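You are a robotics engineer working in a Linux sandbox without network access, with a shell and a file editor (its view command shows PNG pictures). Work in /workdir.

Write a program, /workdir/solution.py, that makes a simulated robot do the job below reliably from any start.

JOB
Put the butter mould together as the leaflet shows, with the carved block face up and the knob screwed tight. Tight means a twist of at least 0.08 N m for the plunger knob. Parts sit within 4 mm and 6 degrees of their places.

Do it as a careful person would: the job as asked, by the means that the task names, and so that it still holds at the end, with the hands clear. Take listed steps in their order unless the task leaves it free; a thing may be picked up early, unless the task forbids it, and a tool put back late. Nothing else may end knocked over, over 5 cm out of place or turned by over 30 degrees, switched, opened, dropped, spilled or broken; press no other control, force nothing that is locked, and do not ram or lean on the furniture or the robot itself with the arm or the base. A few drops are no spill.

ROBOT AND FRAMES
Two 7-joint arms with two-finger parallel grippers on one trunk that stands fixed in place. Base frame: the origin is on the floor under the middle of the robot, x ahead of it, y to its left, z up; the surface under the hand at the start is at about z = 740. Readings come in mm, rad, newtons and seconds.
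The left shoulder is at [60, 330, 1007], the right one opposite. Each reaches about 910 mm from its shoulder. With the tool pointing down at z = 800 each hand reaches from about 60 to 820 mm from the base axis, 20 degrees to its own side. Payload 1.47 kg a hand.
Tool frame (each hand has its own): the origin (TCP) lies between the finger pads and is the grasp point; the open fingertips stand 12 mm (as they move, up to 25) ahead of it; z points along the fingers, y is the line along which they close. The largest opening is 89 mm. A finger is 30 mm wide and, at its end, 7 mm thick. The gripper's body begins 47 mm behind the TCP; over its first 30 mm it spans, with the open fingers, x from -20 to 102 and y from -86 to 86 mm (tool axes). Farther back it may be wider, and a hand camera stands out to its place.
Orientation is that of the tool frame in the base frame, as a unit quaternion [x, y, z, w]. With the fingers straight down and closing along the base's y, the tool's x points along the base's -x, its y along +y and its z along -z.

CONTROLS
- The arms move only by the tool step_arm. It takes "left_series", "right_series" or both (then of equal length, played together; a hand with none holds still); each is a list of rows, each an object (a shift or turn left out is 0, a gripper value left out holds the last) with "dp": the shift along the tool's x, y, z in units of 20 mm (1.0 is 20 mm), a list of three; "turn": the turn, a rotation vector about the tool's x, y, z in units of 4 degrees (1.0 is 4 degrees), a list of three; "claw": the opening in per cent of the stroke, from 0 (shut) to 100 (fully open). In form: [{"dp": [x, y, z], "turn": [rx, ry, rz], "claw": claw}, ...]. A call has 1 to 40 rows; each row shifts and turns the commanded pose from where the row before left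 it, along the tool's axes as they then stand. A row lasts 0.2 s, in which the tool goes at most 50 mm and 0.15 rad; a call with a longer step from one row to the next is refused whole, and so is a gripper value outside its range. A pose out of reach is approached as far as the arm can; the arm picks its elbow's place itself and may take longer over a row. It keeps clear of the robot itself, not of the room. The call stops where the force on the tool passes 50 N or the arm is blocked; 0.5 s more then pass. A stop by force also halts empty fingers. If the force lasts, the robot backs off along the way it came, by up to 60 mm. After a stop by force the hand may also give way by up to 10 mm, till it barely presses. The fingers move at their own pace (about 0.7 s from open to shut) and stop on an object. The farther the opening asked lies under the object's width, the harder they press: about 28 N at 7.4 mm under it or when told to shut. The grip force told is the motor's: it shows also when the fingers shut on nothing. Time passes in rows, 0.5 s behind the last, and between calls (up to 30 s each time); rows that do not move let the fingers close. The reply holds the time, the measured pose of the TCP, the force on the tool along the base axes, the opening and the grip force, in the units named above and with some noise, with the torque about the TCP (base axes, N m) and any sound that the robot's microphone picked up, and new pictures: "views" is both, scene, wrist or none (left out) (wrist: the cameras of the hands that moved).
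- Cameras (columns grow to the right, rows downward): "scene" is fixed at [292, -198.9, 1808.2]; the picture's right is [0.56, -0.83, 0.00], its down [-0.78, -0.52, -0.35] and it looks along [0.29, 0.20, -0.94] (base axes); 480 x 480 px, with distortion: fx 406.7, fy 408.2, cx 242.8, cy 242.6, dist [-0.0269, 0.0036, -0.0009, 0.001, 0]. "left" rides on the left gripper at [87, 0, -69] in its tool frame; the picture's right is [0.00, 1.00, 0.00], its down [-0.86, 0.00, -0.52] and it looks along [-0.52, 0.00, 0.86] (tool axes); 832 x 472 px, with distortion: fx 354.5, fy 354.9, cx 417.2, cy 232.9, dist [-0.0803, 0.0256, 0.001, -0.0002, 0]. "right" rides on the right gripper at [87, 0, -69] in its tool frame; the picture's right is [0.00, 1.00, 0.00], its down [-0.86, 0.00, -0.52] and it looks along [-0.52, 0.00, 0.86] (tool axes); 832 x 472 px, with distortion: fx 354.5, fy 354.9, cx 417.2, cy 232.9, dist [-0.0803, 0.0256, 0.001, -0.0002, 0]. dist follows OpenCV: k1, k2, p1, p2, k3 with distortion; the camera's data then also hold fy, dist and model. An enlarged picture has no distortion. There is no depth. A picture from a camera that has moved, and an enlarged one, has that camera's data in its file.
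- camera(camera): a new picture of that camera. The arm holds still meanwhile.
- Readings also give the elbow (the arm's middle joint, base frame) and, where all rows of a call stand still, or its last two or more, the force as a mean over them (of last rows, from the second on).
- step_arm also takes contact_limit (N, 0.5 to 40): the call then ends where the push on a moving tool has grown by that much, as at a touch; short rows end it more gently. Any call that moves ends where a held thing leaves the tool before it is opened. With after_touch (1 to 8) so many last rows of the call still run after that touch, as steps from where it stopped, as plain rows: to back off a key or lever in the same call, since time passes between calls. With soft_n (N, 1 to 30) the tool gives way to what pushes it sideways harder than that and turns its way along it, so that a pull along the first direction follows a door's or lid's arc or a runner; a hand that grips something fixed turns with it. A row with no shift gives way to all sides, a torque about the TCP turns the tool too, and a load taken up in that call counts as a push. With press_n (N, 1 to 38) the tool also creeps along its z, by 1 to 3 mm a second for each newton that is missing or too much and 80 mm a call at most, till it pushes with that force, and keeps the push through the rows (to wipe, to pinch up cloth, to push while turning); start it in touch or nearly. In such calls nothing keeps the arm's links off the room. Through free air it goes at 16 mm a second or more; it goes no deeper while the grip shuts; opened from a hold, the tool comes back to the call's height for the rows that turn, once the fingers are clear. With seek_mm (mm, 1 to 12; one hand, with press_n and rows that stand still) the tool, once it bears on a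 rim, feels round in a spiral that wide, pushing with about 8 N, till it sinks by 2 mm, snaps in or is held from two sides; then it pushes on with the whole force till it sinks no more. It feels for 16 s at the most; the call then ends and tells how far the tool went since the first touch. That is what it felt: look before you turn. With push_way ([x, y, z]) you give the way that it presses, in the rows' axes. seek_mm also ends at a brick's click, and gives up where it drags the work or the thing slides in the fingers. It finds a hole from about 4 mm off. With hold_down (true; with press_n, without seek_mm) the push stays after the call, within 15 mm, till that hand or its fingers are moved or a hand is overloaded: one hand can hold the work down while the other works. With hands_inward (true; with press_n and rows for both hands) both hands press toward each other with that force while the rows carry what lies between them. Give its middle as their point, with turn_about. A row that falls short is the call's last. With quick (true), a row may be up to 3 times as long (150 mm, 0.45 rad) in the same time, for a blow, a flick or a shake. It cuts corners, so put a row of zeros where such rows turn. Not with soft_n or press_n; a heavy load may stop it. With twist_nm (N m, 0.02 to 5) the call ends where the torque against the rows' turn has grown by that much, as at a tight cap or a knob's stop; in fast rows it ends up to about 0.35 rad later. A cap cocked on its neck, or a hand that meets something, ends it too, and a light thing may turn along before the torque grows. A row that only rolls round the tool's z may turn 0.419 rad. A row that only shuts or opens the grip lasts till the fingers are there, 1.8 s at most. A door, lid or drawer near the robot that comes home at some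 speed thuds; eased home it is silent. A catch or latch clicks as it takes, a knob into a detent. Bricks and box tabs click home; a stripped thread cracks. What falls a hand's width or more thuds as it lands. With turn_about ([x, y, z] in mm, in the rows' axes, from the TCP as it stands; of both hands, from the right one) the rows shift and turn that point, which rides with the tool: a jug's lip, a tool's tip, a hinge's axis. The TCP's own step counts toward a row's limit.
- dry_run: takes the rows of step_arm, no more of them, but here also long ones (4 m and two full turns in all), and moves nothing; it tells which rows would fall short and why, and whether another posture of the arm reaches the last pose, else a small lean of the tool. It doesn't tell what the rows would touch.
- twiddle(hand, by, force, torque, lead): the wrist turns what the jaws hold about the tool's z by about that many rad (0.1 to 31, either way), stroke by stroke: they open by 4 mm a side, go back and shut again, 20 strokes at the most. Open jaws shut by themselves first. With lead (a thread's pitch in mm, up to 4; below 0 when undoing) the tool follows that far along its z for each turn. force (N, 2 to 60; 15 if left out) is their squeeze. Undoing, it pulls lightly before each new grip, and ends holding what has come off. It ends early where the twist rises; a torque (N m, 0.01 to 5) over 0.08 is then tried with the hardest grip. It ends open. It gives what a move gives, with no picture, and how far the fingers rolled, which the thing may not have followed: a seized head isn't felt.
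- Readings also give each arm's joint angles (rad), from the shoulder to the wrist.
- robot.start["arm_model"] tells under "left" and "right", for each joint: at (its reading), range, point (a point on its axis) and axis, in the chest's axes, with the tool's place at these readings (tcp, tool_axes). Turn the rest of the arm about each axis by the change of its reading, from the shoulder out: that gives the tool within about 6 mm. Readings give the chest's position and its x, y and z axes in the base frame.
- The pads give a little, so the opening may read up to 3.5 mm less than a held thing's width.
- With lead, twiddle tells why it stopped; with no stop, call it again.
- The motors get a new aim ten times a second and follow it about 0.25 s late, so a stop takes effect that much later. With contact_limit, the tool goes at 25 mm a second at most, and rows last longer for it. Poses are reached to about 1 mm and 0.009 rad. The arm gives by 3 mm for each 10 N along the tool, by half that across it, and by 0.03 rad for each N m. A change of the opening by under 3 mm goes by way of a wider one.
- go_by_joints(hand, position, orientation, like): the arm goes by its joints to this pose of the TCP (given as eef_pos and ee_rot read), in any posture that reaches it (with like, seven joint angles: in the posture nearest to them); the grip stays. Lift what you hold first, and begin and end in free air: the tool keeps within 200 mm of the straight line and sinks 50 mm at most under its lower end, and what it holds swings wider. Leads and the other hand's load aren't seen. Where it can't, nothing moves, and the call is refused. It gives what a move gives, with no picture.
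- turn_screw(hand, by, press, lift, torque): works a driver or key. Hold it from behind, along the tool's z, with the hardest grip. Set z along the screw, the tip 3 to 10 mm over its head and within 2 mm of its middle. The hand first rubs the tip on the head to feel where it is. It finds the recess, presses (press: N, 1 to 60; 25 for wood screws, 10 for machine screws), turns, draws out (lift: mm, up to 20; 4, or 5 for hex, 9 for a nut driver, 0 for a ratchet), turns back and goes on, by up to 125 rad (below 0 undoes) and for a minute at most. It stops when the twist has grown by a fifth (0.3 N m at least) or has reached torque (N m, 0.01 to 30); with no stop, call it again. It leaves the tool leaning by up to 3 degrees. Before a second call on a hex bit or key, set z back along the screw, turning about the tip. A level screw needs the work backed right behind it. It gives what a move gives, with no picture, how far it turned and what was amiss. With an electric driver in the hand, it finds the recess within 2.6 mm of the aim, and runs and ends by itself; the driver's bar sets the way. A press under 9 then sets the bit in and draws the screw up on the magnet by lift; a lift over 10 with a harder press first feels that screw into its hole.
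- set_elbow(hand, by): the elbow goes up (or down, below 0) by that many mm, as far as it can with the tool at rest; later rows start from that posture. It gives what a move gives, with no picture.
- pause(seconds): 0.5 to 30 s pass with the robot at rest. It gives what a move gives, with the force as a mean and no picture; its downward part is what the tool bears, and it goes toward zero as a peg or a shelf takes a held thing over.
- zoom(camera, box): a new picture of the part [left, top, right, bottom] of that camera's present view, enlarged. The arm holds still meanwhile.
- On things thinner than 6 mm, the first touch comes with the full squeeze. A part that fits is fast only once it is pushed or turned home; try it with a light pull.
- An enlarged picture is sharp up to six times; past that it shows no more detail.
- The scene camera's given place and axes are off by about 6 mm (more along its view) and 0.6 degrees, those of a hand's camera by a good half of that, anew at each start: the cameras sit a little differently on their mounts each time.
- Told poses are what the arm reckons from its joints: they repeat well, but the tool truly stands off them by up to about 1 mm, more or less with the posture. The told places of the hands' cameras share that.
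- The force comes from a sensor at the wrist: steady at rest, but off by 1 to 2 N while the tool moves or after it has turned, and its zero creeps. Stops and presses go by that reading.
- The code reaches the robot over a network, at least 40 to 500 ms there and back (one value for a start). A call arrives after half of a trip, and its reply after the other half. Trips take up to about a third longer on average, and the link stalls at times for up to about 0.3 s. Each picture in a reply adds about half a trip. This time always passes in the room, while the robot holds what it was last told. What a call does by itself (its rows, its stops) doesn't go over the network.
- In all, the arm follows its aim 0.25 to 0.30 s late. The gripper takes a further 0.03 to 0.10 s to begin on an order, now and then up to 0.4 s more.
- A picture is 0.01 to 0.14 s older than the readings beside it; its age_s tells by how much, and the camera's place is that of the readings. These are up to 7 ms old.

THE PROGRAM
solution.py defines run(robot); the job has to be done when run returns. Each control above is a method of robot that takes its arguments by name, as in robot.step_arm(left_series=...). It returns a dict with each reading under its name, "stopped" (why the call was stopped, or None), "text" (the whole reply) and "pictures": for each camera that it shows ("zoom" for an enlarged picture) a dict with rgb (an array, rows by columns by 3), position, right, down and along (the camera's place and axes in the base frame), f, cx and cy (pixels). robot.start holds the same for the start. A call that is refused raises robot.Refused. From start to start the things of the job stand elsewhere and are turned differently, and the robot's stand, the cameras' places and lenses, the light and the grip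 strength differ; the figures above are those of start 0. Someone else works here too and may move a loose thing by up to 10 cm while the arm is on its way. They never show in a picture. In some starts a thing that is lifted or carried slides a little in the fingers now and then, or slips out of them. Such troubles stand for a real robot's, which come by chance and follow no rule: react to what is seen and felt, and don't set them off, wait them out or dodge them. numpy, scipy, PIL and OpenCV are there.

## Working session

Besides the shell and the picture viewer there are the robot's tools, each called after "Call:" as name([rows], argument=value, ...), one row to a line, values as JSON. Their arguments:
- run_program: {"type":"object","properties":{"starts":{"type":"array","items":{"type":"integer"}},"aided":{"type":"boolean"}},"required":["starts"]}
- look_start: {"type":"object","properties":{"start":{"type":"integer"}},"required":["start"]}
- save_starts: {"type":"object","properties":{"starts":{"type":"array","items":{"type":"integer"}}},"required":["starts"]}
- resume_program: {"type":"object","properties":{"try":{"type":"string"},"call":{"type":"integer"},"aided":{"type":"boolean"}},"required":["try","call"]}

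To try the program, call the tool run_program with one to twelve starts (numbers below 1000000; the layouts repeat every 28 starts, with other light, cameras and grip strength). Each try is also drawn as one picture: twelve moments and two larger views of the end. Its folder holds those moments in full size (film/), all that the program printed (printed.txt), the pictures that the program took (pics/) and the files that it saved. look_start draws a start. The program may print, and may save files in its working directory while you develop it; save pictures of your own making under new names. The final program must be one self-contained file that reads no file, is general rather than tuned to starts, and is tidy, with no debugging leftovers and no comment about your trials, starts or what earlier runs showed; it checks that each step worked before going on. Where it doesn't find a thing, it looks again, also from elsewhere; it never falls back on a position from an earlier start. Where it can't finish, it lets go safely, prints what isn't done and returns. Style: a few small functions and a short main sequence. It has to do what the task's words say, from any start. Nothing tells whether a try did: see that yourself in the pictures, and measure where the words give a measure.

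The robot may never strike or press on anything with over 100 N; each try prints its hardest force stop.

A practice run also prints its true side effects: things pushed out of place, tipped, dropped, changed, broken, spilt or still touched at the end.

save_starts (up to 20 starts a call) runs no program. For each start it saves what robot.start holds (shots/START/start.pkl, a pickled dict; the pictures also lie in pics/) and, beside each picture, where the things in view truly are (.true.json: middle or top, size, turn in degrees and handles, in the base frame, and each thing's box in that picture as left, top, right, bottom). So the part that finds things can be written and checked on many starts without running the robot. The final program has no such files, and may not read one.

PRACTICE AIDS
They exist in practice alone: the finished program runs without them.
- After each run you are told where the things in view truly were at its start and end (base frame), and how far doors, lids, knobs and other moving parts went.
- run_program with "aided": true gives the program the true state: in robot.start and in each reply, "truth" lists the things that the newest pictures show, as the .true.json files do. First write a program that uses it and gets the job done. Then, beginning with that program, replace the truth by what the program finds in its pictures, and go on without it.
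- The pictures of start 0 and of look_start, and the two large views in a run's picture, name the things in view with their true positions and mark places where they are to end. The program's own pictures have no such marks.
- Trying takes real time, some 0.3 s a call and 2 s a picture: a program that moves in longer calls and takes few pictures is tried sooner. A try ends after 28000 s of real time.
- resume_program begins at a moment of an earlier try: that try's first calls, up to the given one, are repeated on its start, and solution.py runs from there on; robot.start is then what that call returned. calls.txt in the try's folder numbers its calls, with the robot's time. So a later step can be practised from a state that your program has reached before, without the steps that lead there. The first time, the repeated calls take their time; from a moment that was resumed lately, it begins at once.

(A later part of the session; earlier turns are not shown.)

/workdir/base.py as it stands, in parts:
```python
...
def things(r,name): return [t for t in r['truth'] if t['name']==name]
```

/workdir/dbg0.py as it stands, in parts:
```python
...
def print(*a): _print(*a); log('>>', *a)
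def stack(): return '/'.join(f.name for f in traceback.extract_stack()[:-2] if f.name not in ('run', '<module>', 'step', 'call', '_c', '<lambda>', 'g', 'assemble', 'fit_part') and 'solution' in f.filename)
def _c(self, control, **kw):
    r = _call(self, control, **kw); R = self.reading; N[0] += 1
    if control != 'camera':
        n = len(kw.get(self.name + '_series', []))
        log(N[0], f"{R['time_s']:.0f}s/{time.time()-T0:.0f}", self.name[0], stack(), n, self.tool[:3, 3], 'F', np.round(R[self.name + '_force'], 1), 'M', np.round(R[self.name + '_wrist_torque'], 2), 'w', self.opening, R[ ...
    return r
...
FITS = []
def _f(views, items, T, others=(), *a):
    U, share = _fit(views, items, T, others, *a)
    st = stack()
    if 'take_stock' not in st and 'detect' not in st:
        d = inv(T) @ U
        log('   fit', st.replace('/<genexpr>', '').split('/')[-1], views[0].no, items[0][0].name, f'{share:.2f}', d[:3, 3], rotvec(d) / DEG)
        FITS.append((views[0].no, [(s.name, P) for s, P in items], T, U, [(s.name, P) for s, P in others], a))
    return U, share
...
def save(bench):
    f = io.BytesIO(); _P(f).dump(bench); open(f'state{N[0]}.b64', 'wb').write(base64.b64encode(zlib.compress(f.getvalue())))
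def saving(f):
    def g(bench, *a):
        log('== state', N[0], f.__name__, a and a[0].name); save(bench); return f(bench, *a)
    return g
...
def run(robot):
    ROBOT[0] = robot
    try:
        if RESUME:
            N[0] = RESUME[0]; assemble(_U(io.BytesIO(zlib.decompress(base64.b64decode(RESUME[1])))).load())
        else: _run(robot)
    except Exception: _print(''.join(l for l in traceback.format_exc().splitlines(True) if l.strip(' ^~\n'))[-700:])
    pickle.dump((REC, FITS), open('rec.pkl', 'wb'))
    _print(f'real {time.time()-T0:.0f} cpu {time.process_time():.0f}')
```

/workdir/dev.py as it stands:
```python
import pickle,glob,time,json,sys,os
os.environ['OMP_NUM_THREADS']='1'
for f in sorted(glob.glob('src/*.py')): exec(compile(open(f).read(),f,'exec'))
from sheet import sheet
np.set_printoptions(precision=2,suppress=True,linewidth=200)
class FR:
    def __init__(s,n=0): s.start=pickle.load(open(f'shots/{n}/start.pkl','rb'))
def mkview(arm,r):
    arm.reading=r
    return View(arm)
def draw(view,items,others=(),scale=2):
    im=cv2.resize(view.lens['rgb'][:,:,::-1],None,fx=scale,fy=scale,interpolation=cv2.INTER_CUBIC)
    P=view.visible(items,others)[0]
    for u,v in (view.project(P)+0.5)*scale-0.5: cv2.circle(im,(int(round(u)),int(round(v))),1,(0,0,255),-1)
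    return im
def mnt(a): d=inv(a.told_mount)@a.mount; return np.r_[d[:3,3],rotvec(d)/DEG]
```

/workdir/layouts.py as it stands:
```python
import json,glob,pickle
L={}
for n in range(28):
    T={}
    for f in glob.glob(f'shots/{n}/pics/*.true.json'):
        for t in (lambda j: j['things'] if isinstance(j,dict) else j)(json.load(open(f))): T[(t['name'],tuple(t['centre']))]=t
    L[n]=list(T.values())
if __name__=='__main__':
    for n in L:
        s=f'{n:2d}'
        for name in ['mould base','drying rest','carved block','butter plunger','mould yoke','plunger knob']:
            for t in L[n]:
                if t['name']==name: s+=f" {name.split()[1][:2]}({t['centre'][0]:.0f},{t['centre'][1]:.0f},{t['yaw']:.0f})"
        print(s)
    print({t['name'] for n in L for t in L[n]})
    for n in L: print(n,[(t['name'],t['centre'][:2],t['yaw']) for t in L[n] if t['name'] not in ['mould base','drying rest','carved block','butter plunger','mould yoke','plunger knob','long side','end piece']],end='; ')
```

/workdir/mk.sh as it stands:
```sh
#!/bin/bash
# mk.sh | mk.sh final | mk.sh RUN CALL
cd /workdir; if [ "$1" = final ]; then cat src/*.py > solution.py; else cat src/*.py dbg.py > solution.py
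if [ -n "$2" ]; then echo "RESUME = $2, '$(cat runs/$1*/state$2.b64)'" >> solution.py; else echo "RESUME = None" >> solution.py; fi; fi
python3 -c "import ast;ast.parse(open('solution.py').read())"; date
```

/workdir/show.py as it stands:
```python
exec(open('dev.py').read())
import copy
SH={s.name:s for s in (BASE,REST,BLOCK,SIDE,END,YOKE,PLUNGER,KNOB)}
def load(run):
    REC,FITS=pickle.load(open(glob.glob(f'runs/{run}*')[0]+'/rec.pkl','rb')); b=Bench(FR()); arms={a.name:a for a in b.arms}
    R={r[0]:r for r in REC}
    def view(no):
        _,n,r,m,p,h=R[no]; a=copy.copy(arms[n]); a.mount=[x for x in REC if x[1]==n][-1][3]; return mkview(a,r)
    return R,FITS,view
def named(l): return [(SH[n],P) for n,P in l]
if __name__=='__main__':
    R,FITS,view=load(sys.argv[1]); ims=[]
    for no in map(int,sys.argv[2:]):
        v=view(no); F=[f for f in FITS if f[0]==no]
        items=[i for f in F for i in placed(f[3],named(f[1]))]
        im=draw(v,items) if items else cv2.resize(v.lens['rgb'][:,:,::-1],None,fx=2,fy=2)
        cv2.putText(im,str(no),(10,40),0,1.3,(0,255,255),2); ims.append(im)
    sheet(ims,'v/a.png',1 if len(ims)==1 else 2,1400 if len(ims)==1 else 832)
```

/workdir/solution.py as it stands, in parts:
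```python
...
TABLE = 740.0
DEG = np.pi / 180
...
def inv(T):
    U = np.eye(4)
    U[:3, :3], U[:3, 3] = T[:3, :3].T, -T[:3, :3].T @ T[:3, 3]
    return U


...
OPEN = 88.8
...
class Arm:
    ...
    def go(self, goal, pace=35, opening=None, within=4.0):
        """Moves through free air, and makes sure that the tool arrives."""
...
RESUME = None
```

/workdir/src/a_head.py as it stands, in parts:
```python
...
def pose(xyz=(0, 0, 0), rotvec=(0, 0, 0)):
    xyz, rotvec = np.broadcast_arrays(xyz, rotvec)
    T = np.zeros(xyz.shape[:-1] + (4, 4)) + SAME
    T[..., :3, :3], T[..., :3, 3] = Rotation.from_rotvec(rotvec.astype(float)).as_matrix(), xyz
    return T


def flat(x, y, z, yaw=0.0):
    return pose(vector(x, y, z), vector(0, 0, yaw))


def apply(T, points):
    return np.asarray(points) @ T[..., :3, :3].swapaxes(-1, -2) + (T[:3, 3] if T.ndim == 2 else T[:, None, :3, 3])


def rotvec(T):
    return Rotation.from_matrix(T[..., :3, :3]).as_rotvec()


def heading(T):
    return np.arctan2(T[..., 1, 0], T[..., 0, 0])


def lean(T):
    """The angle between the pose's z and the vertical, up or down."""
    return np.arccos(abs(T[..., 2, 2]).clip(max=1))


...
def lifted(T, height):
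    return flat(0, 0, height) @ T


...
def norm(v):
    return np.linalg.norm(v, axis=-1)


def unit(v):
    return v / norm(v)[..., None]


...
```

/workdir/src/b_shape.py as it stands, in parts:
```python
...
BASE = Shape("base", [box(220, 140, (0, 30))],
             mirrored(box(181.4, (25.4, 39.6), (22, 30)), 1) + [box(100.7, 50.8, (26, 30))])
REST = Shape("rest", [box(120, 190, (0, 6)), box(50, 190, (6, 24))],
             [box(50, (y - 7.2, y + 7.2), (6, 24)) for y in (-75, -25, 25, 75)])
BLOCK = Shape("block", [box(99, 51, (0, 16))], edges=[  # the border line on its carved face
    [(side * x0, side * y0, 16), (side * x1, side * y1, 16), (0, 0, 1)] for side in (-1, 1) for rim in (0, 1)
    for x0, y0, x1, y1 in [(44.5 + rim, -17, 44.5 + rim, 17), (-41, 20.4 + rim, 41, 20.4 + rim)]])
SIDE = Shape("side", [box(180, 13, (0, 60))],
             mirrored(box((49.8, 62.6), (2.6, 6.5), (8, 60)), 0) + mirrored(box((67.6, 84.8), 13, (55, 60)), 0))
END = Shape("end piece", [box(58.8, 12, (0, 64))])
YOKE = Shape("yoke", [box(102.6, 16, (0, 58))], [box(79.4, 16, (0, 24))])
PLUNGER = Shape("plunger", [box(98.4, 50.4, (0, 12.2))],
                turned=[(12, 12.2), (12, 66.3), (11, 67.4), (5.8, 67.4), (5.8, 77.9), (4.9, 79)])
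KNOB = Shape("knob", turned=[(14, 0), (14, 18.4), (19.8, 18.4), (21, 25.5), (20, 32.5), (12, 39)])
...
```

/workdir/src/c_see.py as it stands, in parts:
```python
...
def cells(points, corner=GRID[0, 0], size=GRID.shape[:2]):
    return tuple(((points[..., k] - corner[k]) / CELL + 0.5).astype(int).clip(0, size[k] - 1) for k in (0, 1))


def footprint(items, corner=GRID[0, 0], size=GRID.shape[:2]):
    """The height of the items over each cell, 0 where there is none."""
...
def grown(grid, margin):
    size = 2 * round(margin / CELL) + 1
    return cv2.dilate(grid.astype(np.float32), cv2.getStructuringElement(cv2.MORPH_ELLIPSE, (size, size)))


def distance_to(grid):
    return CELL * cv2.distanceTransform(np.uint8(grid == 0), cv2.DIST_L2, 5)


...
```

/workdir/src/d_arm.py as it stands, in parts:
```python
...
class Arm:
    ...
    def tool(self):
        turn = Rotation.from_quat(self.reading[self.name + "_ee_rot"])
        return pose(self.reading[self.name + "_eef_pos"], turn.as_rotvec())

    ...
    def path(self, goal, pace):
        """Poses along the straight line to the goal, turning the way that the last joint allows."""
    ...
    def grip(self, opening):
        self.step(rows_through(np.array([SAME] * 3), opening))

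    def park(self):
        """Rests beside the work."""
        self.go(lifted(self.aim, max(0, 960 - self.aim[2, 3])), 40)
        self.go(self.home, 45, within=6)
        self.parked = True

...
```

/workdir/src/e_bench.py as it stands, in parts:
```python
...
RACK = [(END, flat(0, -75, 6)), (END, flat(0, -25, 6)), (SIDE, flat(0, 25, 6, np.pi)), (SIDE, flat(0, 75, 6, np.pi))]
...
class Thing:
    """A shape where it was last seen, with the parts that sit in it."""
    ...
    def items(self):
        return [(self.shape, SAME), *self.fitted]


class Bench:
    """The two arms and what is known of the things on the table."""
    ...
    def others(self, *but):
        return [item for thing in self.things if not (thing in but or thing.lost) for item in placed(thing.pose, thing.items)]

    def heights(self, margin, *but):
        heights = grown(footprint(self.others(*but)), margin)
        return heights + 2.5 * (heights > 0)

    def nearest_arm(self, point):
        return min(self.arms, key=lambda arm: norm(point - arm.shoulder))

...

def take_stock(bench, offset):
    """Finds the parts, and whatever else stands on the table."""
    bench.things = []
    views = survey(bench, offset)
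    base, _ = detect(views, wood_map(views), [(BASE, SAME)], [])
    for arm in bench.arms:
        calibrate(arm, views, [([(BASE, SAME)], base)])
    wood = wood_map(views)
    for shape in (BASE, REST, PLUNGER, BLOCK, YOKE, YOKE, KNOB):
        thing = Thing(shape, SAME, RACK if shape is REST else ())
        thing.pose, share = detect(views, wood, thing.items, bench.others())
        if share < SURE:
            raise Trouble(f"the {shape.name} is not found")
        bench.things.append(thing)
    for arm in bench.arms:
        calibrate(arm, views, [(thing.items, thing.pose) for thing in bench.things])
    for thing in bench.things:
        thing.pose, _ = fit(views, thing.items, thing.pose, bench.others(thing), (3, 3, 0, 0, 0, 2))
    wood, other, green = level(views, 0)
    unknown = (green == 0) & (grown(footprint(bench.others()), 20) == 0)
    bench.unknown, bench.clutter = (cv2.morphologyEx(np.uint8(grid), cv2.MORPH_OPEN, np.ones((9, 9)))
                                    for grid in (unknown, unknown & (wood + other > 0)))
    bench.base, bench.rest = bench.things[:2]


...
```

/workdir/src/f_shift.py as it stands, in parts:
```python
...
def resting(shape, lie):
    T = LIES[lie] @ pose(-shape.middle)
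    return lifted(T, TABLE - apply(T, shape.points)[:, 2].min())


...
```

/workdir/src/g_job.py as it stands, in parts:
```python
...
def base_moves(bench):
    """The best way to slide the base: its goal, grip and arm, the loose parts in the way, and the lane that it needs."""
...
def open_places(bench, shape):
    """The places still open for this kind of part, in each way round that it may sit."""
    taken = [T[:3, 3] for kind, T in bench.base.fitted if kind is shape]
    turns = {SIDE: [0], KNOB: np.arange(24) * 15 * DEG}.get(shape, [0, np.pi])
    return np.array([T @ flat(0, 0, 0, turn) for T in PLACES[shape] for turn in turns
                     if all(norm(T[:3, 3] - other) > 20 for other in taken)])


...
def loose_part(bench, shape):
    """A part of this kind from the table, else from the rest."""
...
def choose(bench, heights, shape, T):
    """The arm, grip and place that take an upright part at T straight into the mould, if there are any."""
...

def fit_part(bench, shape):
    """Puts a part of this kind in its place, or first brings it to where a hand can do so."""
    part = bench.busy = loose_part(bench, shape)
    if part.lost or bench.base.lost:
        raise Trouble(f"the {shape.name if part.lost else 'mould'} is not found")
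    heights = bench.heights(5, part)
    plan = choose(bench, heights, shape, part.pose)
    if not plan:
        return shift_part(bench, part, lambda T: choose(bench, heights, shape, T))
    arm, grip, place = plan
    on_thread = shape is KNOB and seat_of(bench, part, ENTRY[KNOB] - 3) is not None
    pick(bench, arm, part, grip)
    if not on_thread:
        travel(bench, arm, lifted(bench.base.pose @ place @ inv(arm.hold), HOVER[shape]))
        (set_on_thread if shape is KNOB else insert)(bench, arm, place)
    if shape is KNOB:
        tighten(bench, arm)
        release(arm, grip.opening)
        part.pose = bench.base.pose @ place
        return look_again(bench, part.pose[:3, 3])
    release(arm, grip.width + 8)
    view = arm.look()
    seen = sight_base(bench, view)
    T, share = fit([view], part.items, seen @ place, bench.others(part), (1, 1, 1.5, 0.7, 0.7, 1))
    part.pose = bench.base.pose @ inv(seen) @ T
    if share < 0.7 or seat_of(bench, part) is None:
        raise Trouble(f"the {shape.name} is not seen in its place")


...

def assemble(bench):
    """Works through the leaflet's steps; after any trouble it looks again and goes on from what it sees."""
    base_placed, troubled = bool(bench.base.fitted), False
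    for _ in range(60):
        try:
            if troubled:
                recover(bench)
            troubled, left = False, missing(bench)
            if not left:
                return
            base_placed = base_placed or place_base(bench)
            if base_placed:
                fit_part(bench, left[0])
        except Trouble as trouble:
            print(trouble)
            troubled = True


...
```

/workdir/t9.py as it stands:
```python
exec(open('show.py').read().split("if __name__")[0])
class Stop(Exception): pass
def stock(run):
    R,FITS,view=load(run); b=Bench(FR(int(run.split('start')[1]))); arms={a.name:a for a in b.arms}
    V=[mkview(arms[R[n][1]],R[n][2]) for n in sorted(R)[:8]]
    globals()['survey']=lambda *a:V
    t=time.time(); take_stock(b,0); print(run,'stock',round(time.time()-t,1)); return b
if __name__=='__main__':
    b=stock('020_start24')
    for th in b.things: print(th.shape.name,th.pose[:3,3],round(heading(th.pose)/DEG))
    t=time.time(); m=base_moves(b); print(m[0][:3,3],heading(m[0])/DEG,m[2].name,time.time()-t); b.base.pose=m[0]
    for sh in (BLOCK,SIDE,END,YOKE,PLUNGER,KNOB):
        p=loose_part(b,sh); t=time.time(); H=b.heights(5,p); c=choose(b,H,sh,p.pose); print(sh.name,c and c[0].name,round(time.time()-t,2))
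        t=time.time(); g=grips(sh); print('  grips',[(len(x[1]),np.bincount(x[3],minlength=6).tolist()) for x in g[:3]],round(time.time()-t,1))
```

```bash
cd /workdir && cp dbg.py old/dbg1.py && cat > dbg.py <<'EOF'


# ======== development wrapper
import pickle, time, sys, traceback, io, base64, zlib
np.set_printoptions(precision=2, suppress=True, linewidth=200)
_run, _call, _fit, _look, _find, _follow = run, Arm.call, fit, Arm.look, find, Arm.follow
LOG = open('log.txt', 'w'); T0 = time.time(); REC = []; N = [0]; FITS = []; FINDS = []; LAST = [None]
_print = print
def log(*a): _print(*a, file=LOG, flush=True)
def print(*a): _print(f'[{N[0]}]', *[str(x)[:110] for x in a]); log('>>', *a)
def stack(): return '/'.join(f.name for f in traceback.extract_stack()[:-2] if f.name not in ('run', '<module>', 'step', 'call', '<lambda>', '<genexpr>', '<listcomp>', 'g', 'assemble', 'fit_part', 'follow') and f.name[0] != '_' and 'solution' in f.filename)
def _c(self, control, **kw):
    N[0] += 1
    r = _call(self, control, **kw); R = self.reading; LAST[0] = R
    if control != 'camera':
        n = len(kw.get(self.name + '_series', []))
        log(N[0], f"{R['time_s']:.0f}s/{time.time()-T0:.0f}", self.name[0], stack(), n, self.tool[:3, 3], 'F', np.round(R[self.name + '_force'], 1), 'M', np.round(R[self.name + '_wrist_torque'], 2), 'w', self.opening, R[self.name + '_finger_force'], (r or '').replace('the force on the tool changed by as much as was asked', 'TOUCH').split('; the comm')[0][:110], R.get('sound', ''))
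    return r
def _truth(shape, P, tag):
    c = apply(P, shape.middle)
    for t in sorted([t for t in LAST[0].get('truth', []) if shape.name in t['name']], key=lambda t: norm(c - t['centre']))[:1]:
        log('   truth', tag, shape.name, 'off', t['centre'] - c, 'tilt', t.get('tilt'), 'mine', round(np.arccos(P[2, 2].clip(-1, 1)) / DEG, 1), 'yaw', t['yaw'], 'mine', round(heading(P) / DEG, 1))
def _l(self):
    v = _look(self); v.no = N[0]
    if self.part: _truth(self.part.shape, self.tool @ self.hold, 'held')
    REC.append((N[0], self.name, dict(self.reading), self.mount, self.part and self.part.shape.name, self.hold)); return v
def _n(items): return [(s.name, P) for s, P in items]
def _f(views, items, T, others=(), *a):
    U, share = _fit(views, items, T, others, *a)
    st = stack()
    if 'take_stock' not in st and 'detect' not in st and 'find' not in st:
        d = inv(T) @ U
        log('   fit', st.split('/')[-1], views[0].no, items[0][0].name, f'{share:.2f}', d[:3, 3], rotvec(d) / DEG)
        FITS.append((views[0].no, _n(items), T, U, _n(others), a))
    return U, share
def _fi(views, shape, near, others):
    t = time.process_time(); U, share = _find(views, shape, near, others)
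    log('   FIND', [v.no for v in views], shape.name, f'{share:.2f}', apply(U, shape.middle), 'near', near, f'cpu {time.process_time()-t:.0f}'); _truth(shape, U, 'found')
    FINDS.append(([v.no for v in views], shape.name, near, _n(others), U, share)); return U, share
DROPS = {}
def _fo(self, poses, opening=None, touch=None):
    if self.part and len(poses) > 6 and stack().endswith('travel') and DROPS.get(self.part.shape.name):
        share, up, tilt = DROPS[self.part.shape.name].pop(0)
        _follow(self, poses[:max(2, int(share * len(poses)))])
        if up or tilt: self.go(lifted(self.aim, up) @ pose(rotvec=(tilt * DEG, 0, 0)))
        log('   TEST DROP'); self.grip(OPEN)
    return _follow(self, poses, opening, touch)
Arm.call, Arm.look, Arm.follow, fit, find = _c, _l, _fo, _f, _fi
SHAPES = {s.name: s for s in (BASE, REST, BLOCK, SIDE, END, YOKE, PLUNGER, KNOB)}
class _P(pickle.Pickler):
    def persistent_id(self, o):
        if isinstance(o, Shape): return 'S' + o.name if o.name in SHAPES else 'N'
        if isinstance(o, type) and o.__name__ in ('Arm', 'Bench', 'Thing'): return 'C' + o.__name__
        if isinstance(o, View): return 'N'
        if o is ROBOT[0]: return 'R'
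        if isinstance(o, dict) and 'rgb' in o: return 'N'
class _U(pickle.Unpickler):
    def persistent_load(self, p): return {'S': lambda: SHAPES[p[1:]], 'C': lambda: globals()[p[1:]], 'N': lambda: None, 'R': lambda: ROBOT[0]}[p[0]]()
ROBOT = [None]
def save(bench):
    f = io.BytesIO(); _P(f).dump(bench); open(f'state{N[0]}.b64', 'wb').write(base64.b64encode(zlib.compress(f.getvalue())))
def saving(f):
    def g(bench, *a):
        log('== state', N[0], f.__name__, a and a[0].name, f'cpu {time.process_time():.0f}'); save(bench); return f(bench, *a)
    return g
def _timed(f):
    def g(*a):
        t = time.process_time(); r = f(*a); log('   plan', a[1].shape.name, apply(a[1].pose, a[1].shape.middle), 'up', a[1].pose[2, :3], '->', r and (r[0].name, r[1].width, 'lean', round(lean(a[1].pose @ r[1].start) / DEG), round(lean(r[2] @ r[1].held) / DEG), apply(r[2], a[1].shape.middle), 'up', r[2][2, :3]), f'cpu {time.process_time()-t:.0f}'); return r
    return g
fit_part, place_base, recover, plan_shift = saving(fit_part), saving(place_base), saving(recover), _timed(plan_shift)
def run(robot):
    ROBOT[0] = robot
    try:
        if RESUME:
            N[0] = RESUME[0]; bench = _U(io.BytesIO(zlib.decompress(base64.b64decode(RESUME[1])))).load()
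            if len(RESUME) > 2: recover(bench)
            assemble(bench)
            for arm in bench.arms: arm.park()
        else: _run(robot)
    except Exception: _print(''.join(l for l in traceback.format_exc().splitlines(True) if l.strip(' ^~\n'))[-700:])
    pickle.dump((REC, FITS, FINDS), open('rec.pkl', 'wb'))
    _print(f'real {time.time()-T0:.0f} cpu {time.process_time():.0f}')
EOF
sed -i 's/REC,FITS=pickle.load(open(glob.glob(f.runs\/{run}\*.)\[0\]+.\/rec.pkl.,.rb.));/REC,FITS,*rest=pickle.load(open(glob.glob(f"runs\/{run}*")[0]+"\/rec.pkl","rb")); globals()["FINDS"]=rest and rest[0];/' show.py && grep -n FINDS show.py; ./mk.sh; python3 layouts.py
```

```text
5:    REC,FITS,*rest=pickle.load(open(glob.glob(f"runs/{run}*")[0]+"/rec.pkl","rb")); globals()["FINDS"]=rest and rest[0]; b=Bench(FR()); arms={a.name:a for a in b.arms}
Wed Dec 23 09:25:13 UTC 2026
 0 ba(442,132,17) re(668,320,-92) bl(669,-183,4) pl(723,97,87) yo(849,-292,94) yo(749,-327,-83) kn(340,-225,0)
 1 ba(463,29,-56) re(613,285,-73) bl(564,-184,-112) pl(705,-83,55) yo(444,-308,-168) yo(658,-441,17) kn(745,-281,106)
 2 ba(631,2,-129) bl(635,-236,40) pl(842,-385,107) yo(382,-109,-49) yo(456,-350,-155) kn(772,-215,4)
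 3 ba(507,100,3) re(587,347,-84) bl(706,173,-18) pl(764,-90,-104) yo(685,-391,131) yo(770,-242,42) kn(870,-256,-170)
 4 ba(441,136,4) re(510,325,-84) bl(671,-55,-144) pl(705,-193,13) yo(538,-64,100) yo(443,-89,-94) kn(611,104,118)
 5 ba(635,53,167) bl(438,-13,-78) pl(498,-205,19) yo(555,-379,147) yo(770,-351,-146) kn(603,-166,21)
 6 ba(672,42,116) re(555,306,-63) bl(799,-269,-43) pl(564,-194,171) yo(740,-157,-25) yo(526,20,88) kn(488,-273,-19)
 7 ba(535,41,179) re(679,288,-66) bl(769,-42,-10) pl(572,-217,4) yo(749,-154,10) yo(858,-232,15) kn(587,-113,-148)
 8 ba(689,-41,-99) re(642,289,-129) bl(441,-30,57) pl(834,-271,172) yo(443,-206,-129) yo(583,-430,115) kn(711,-420,-52)
 9 ba(481,-1,-156) re(632,201,-79) bl(569,-234,-18) pl(694,-10,20) yo(498,-138,6) yo(682,-432,86) kn(695,-205,42)
10 ba(516,125,-179) re(530,341,-95) bl(388,-124,163) pl(605,-67,88) yo(700,-208,134) yo(612,-369,69) kn(784,-190,177)
11 ba(627,31,-81) bl(410,35,-61) pl(783,-392,-9) yo(631,-170,144) yo(494,-305,32) kn(448,-170,178)
12 ba(699,108,169) bl(468,86,13) pl(498,-201,81) yo(528,-36,-174) yo(786,-109,160) kn(652,-125,121)
13 ba(558,107,-12) re(557,348,-101) bl(417,-240,43) pl(740,95,76) yo(611,-52,47) yo(659,-154,-153) kn(648,-325,-130)
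14 ba(445,204,-177) re(626,399,-83) bl(758,-342,157) pl(711,169,-85) yo(558,-337,38) yo(513,3,-166) kn(670,-10,27)
15 ba(505,207,107) re(664,437,-101) bl(711,-30,118) pl(765,200,-74) yo(592,-101,-171) yo(588,-184,81) kn(438,-3,146)
16 ba(612,52,77) re(538,324,-97) bl(514,-294,-84) pl(601,-165,-77) yo(504,-172,-63) yo(723,-268,-139) kn(816,-129,164)
17 ba(406,176,-78) bl(585,25,-75) pl(819,-185,-113) yo(557,-118,-32) yo(647,-291,117) kn(685,59,-9)
18 ba(501,109,156) re(642,344,-125) bl(896,-163,-105) pl(640,-203,144) yo(719,48,83) yo(419,-275,-78) kn(800,-317,89)
19 ba(659,112,-177) bl(515,-93,-46) pl(740,-176,90) yo(597,-258,19) yo(606,-336,142) kn(803,-297,68)
20 ba(537,-4,91) re(627,253,-111) bl(598,-408,-162) pl(734,95,-176) yo(678,-213,127) yo(470,-365,108) kn(775,-361,170)
21 ba(554,-7,-78) bl(692,-117,84) pl(642,-342,-27) yo(683,-478,114) yo(470,-275,-111) kn(760,-343,-12)
22 ba(626,-9,61) bl(840,21,-27) pl(765,-422,-31) yo(454,-316,-100) yo(827,-326,7) kn(841,-122,18)
23 ba(747,100,174) re(611,326,-88) bl(665,-119,30) pl(537,97,32) yo(545,-311,175) yo(655,-288,99) kn(493,-99,122)
24 ba(459,242,-169) re(605,448,-117) bl(693,161,-126) pl(616,-27,-42) yo(717,-146,116) yo(502,-145,-85) kn(564,-237,-22)
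25 ba(508,-29,-84) bl(641,-242,-47) pl(492,-296,-119) yo(635,-408,2) yo(746,-283,58) kn(668,-10,-178)
26 ba(497,-94,-165) re(625,238,-119) bl(562,-257,26) pl(728,-309,112) yo(542,-387,-23) yo(578,-489,-9) kn(773,-441,89)
27 ba(535,-6,146) bl(496,-393,112) pl(745,-233,121) yo(609,-200,99) yo(735,-432,-158) kn(548,-250,-142)
{'mould base', 'butter plunger', 'end piece', 'long side', 'carved block', 'plunger knob', 'mould yoke', 'drying rest'}
0 []; 1 []; 2 []; 3 []; 4 []; 5 []; 6 []; 7 []; 8 []; 9 []; 10 []; 11 []; 12 []; 13 []; 14 []; 15 []; 16 []; 17 []; 18 []; 19 []; 20 []; 21 []; 22 []; 23 []; 24 []; 25 []; 26 []; 27 []; 
```

```bash
cd /workdir && cat > t11.py <<'EOF'
exec(open('t9.py').read().split("if __name__")[0])
from layouts import L
if not os.path.exists('unk.pkl'):
    b=stock('020_start24'); pickle.dump((b.unknown,b.clutter),open('unk.pkl','wb'))
    cv2.imwrite('v/a.png',np.uint8(b.unknown*100+b.clutter*100+(footprint(b.others())>0)*60)[::-1,::-1])
UNK=pickle.load(open('unk.pkl','rb'))
NAMES={'mould base':BASE,'drying rest':REST,'butter plunger':PLUNGER,'carved block':BLOCK,'mould yoke':YOKE,'plunger knob':KNOB}
def bench_of(n):
    b=Bench(FR(n)); b.unknown,b.clutter=UNK[0].copy(),UNK[1].copy()
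    for name,sh in NAMES.items():
        ts=[t for t in L[n] if t['name']==name]
        if not ts: ts=[{'centre':(620,340,0),'yaw':-90}]
        for t in ts: b.things.append(Thing(sh,flat(*t['centre'][:2],TABLE,t['yaw']*DEG),RACK if sh is REST else ()))
    b.base,b.rest=b.things[:2]
    m=grown(footprint(b.others()),20)==0; b.unknown&=m; b.clutter&=m
    return b
def shift(b,p,wanted,out):
    t=time.process_time(); r=plan_shift(b,p,wanted); t=time.process_time()-t
    if not r:
        out.append(f'[{p.shape.name} DRAG {t:.0f}s]'); p.pose=pose(-100*unit((p.pose[:3,3]-b.nearest_arm(p.pose[:3,3]).shoulder)*(1,1,0)))@p.pose; return
    arm,g,goal=r; out.append(f'[{p.shape.name} {arm.name[0]} w{g.width:.0f}/{g.opening:.0f} lean{lean(p.pose@g.start)/DEG:.0f}>{lean(goal@g.held)/DEG:.0f} d{norm((goal-p.pose)[:2,3]):.0f} up{goal[2,:3].round().astype(int).tolist()} {t:.0f}s]'.replace(', ',',')); p.pose=goal
def put(b,sh,out):
    for _ in range(6):
        p=loose_part(b,sh); H=b.heights(5,p); c=choose(b,H,sh,p.pose)
        if c: b.things.remove(p); b.base.fitted.append((sh,c[2])); out.append(c[0].name[0]); return
        shift(b,p,lambda T: choose(b,H,sh,T),out)
    out.append('FAIL')
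def base_in(b,out):
    for _ in range(5):
        m=base_moves(b)
        if not m: break
        if m[3]: shift(b,m[3][0],lambda T: cv2.pointPolygonTest(m[4], tuple(T[:2, 3]), True) < -85,out); continue
        out.append(f'base{norm((m[0]-b.base.pose)[:2,3]):.0f}/{heading(inv(b.base.pose)@m[0])/DEG:.0f}{m[2].name[0]}'); b.base.pose=m[0]; break
if __name__=='__main__':
  for n in range(28):
    b=bench_of(n); out=[]; base_in(b,out)
    for sh in ORDER: put(b,sh,out)
    print(n,*out,flush=True)
EOF
timeout 570 python3 t11.py
```

```text
Traceback (most recent call last):
  File "/workdir/t11.py", line 1, in <module>
    exec(open('t9.py').read().split("if __name__")[0])
    ~~~~^^^^^^^^^^^^^^^^^^^^^^^^^^^^^^^^^^^^^^^^^^^^^^
  File "<string>", line 1
    exec(open('show.py').read().split("
                                      ^
SyntaxError: unterminated string literal (detected at line 1)
```

```bash
cd /workdir && python3 - <<'EOF'
s=open('show.py').read(); a,b=s.split("if __name__")
t=open('t9.py').read().split('\n',1)[1].split("if __name__=='__main__'")[0]
open('lib.py','w').write(a+t)
open('show.py','w').write("exec(open('lib.py').read())\nif __name__"+b)
s=open('t11.py').read().split('\n',1)[1]
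a,b=s.split("if __name__")
open('plib.py','w').write("exec(open('lib.py').read())\n"+a)
open('t11.py','w').write("exec(open('plib.py').read())\nif __name__"+b)
EOF
timeout 570 python3 t11.py
```

```text
020_start24 stock 20.1
0 base67/0l r l [side l w13/29 lean21>21 d245 up[0,0,1] 1s] l l l [yoke r w16/64 lean32>32 d171 up[0,0,1] 1s] r r l l
1 r l l l l r [yoke r w16/32 lean13>13 d35 up[0,0,1] 0s] r r r
2 base133/0l r l l l l l r [plunger r w24/40 lean19>19 d92 up[0,0,1] 2s] r [knob r w42/58 lean3>3 d23 up[0,0,1] 2s] r
3 base90/0l [block l w51/67 lean13>13 d51 up[0,0,1] 1s] l l l l l r [yoke r w16/32 lean8>8 d20 up[0,0,1] 0s] r [plunger r w24/40 lean8>8 d74 up[0,0,1] 0s] r [knob r w42/58 lean32>32 d121 up[0,0,1] 0s] r
4 base42/-15l r l l l l r l r l
5 base82/-60l l l l l l r [yoke r w16/32 lean8>8 d29 up[0,0,1] 0s] r r r
6 [yoke l w16/32 lean4>4 d199 up[0,0,1] 1s] base192/0l [block r w51/67 lean13>13 d58 up[0,0,1] 0s] r l l l l r l r r
7 base69/0l [block r w51/67 lean20>20 d80 up[0,0,1] 0s] r l [side l w13/29 lean6>6 d191 up[0,0,1] 0s] l l l [yoke r w16/32 lean2>2 d29 up[0,0,1] 0s] r [yoke r w16/32 lean22>22 d108 up[0,0,1] 0s] r r r
8 base111/-0l r l l l l r r [plunger r w24/40 lean18>18 d84 up[0,0,1] 0s] r r
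9 r l l l l r r [plunger r w24/40 lean2>2 d80 up[0,0,1] 0s] r r
10 base88/-15l l l l l l r r r [knob r w42/58 lean5>5 d39 up[0,0,1] 0s] r
11 base88/0l l l l l l r r [plunger r w24/40 lean5>5 d33 up[0,0,1] 0s] r r
12 [block r w51/67 lean1>1 d213 up[0,0,1] 0s] base261/-0l l l l l l r [yoke r w16/32 lean18>18 d107 up[0,0,1] 0s] r r r
13 base119/0l r l l l l r r [plunger l w24/40 lean7>7 d32 up[0,0,1] 0s] l r
14 base95/-15l r l l l l r r l r
15 base187/0l [block l w51/67 lean7>7 d37 up[0,0,1] 0s] l l [side l w13/29 lean10>10 d184 up[0,0,1] 0s] l l l [yoke r w16/32 lean3>3 d66 up[0,0,1] 0s] r r [plunger l w24/40 lean9>9 d46 up[0,0,1] 0s] l l
16 base116/30l r l l l l r r r [knob r w42/58 lean16>16 d126 up[0,0,1] 0s] r
17 base72/0l l l l l l r r [plunger r w24/40 lean17>17 d73 up[0,0,1] 0s] r l
18 base64/-0l [block r w51/89 lean40>40 d191 up[0,0,1] 0s] r l l l l [yoke l w16/32 lean8>8 d31 up[0,0,1] 0s] l r r [knob r w42/58 lean6>6 d53 up[0,0,1] 0s] r
19 base225/0l l l l l l r r r [knob r w42/58 lean6>6 d53 up[0,0,1] 0s] r
20 r l l l l r r [plunger l w24/40 lean2>2 d44 up[0,0,1] 0s] l [knob r w42/58 lean4>4 d25 up[0,0,1] 0s] r
21 base60/0l r l l l l [yoke r w16/32 lean8>8 d154 up[0,0,1] 0s] r r r r
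22 base126/15l [block l w51/75 lean54>54 d187 up[0,0,1] 0s] r l l l l r [yoke r w16/32 lean15>15 d81 up[0,0,1] 0s] r [plunger r w24/40 lean6>6 d35 up[0,0,1] 0s] r [knob r w42/58 lean22>22 d108 up[0,0,1] 0s] r
23 [plunger r w24/40 lean5>5 d236 up[0,0,1] 1s] base274/-15l r l l l l r r l r
24 base157/0l l l l l l r l r r
25 r l l l l r r r r
26 base50/-0l r l l l l r [yoke DRAG 1s] [yoke r w16/64 lean26>26 d70 up[0,0,1] 1s] r r [knob r w42/58 lean3>3 d57 up[0,0,1] 0s] r
27 base61/-0l r l l l l r [yoke r w16/32 lean2>2 d47 up[0,0,1] 0s] r r r
```

View /workdir/v/a.png

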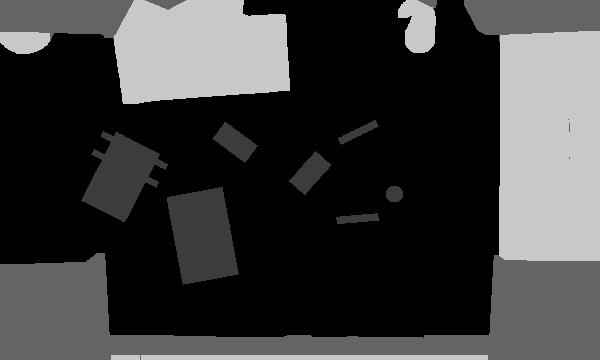

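```bash
cd /workdir && cat > t12.py <<'EOF'
exec(open('plib.py').read())
rng=np.random.default_rng(1)
for sh in (BLOCK,SIDE,END,YOKE,PLUNGER,KNOB):
  for lie in range(1,6):
   for rep in range(2):
    n=rng.integers(28); b=bench_of(n); out=[]; base_in(b,[])
    for s in ORDER[:ORDER.index(sh)]:
        p=loose_part(b,s); b.things.remove(p); b.base.fitted.append((s,open_places(b,s)[0]))
    p=loose_part(b,sh); room=distance_to(footprint(b.others(p))+b.unknown)
    while True:
        T=flat(*(b.base.pose[:2,3]+rng.normal(size=2)*120),0,rng.uniform(0,7))@resting(sh,lie)
        if 6<room[cells(apply(T,sh.sample))].min()<60: break
    p.pose=T; put(b,sh,out); print(sh.name,lie,n,f'gap{room[cells(apply(T,sh.sample))].min():.0f}',T[:2,3].round(),*[o.replace(sh.name+' ','') for o in out],flush=True)
EOF
nohup python3 t12.py > t12.out 2>&1 &
./mk.sh
```

```text
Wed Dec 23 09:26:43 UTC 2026
```

Call:
run_program(starts=[10], aided=true)

```text
start 10: the program ran to its end; ended at 556 s after 198 calls; force stops 0; side effects: none; picture: runs/021_start10/film.png
truly, at the start (base frame, mm): mould base middle [516.0, 125.0, 755.0], turned -179.0 degrees; carved block middle [388.0, -124.0, 748.0], turned 163.0 degrees; long side middle [555.0, 338.0, 776.0], turned 85.0 degrees; end piece middle [455.0, 347.0, 778.0], turned -95.0 degrees; mould yoke middle [700.0, -208.0, 769.0], turned 134.0 degrees; long side middle [605.0, 334.0, 776.0], turned 85.0 degrees; end piece middle [505.0, 343.0, 778.0], turned -95.0 degrees; mould yoke middle [612.0, -369.0, 769.0], turned 69.0 degrees; butter plunger middle [605.0, -67.0, 779.0], turned 88.0 degrees; plunger knob middle [784.0, -190.0, 759.0], turned 177.0 degrees; drying rest middle [530.0, 341.0,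 752.0], turned -95.0 degrees
truly, at the end (base frame, mm): mould base middle [442.0, 80.0, 755.0], turned 167.0 degrees; long side middle [434.0, 48.0, 792.0], turned -13.0 degrees; end piece middle [387.0, 93.0, 802.0], turned 76.0 degrees; mould yoke middle [368.0, 97.0, 822.0], turned -103.0 degrees; long side middle [450.0, 112.0, 792.0], turned 167.0 degrees; end piece middle [497.0, 66.0, 802.0], turned 76.0 degrees; mould yoke middle [516.0, 62.0, 822.0], turned 77.0 degrees; butter plunger middle [442.0, 80.0, 821.0], turned 168.0 degrees; plunger knob middle [442.0, 80.0, 869.0], turned -42.0 degrees; drying rest middle [530.0, 341.0, 752.0], turned -95.0 degrees
real 739 cpu 33
```

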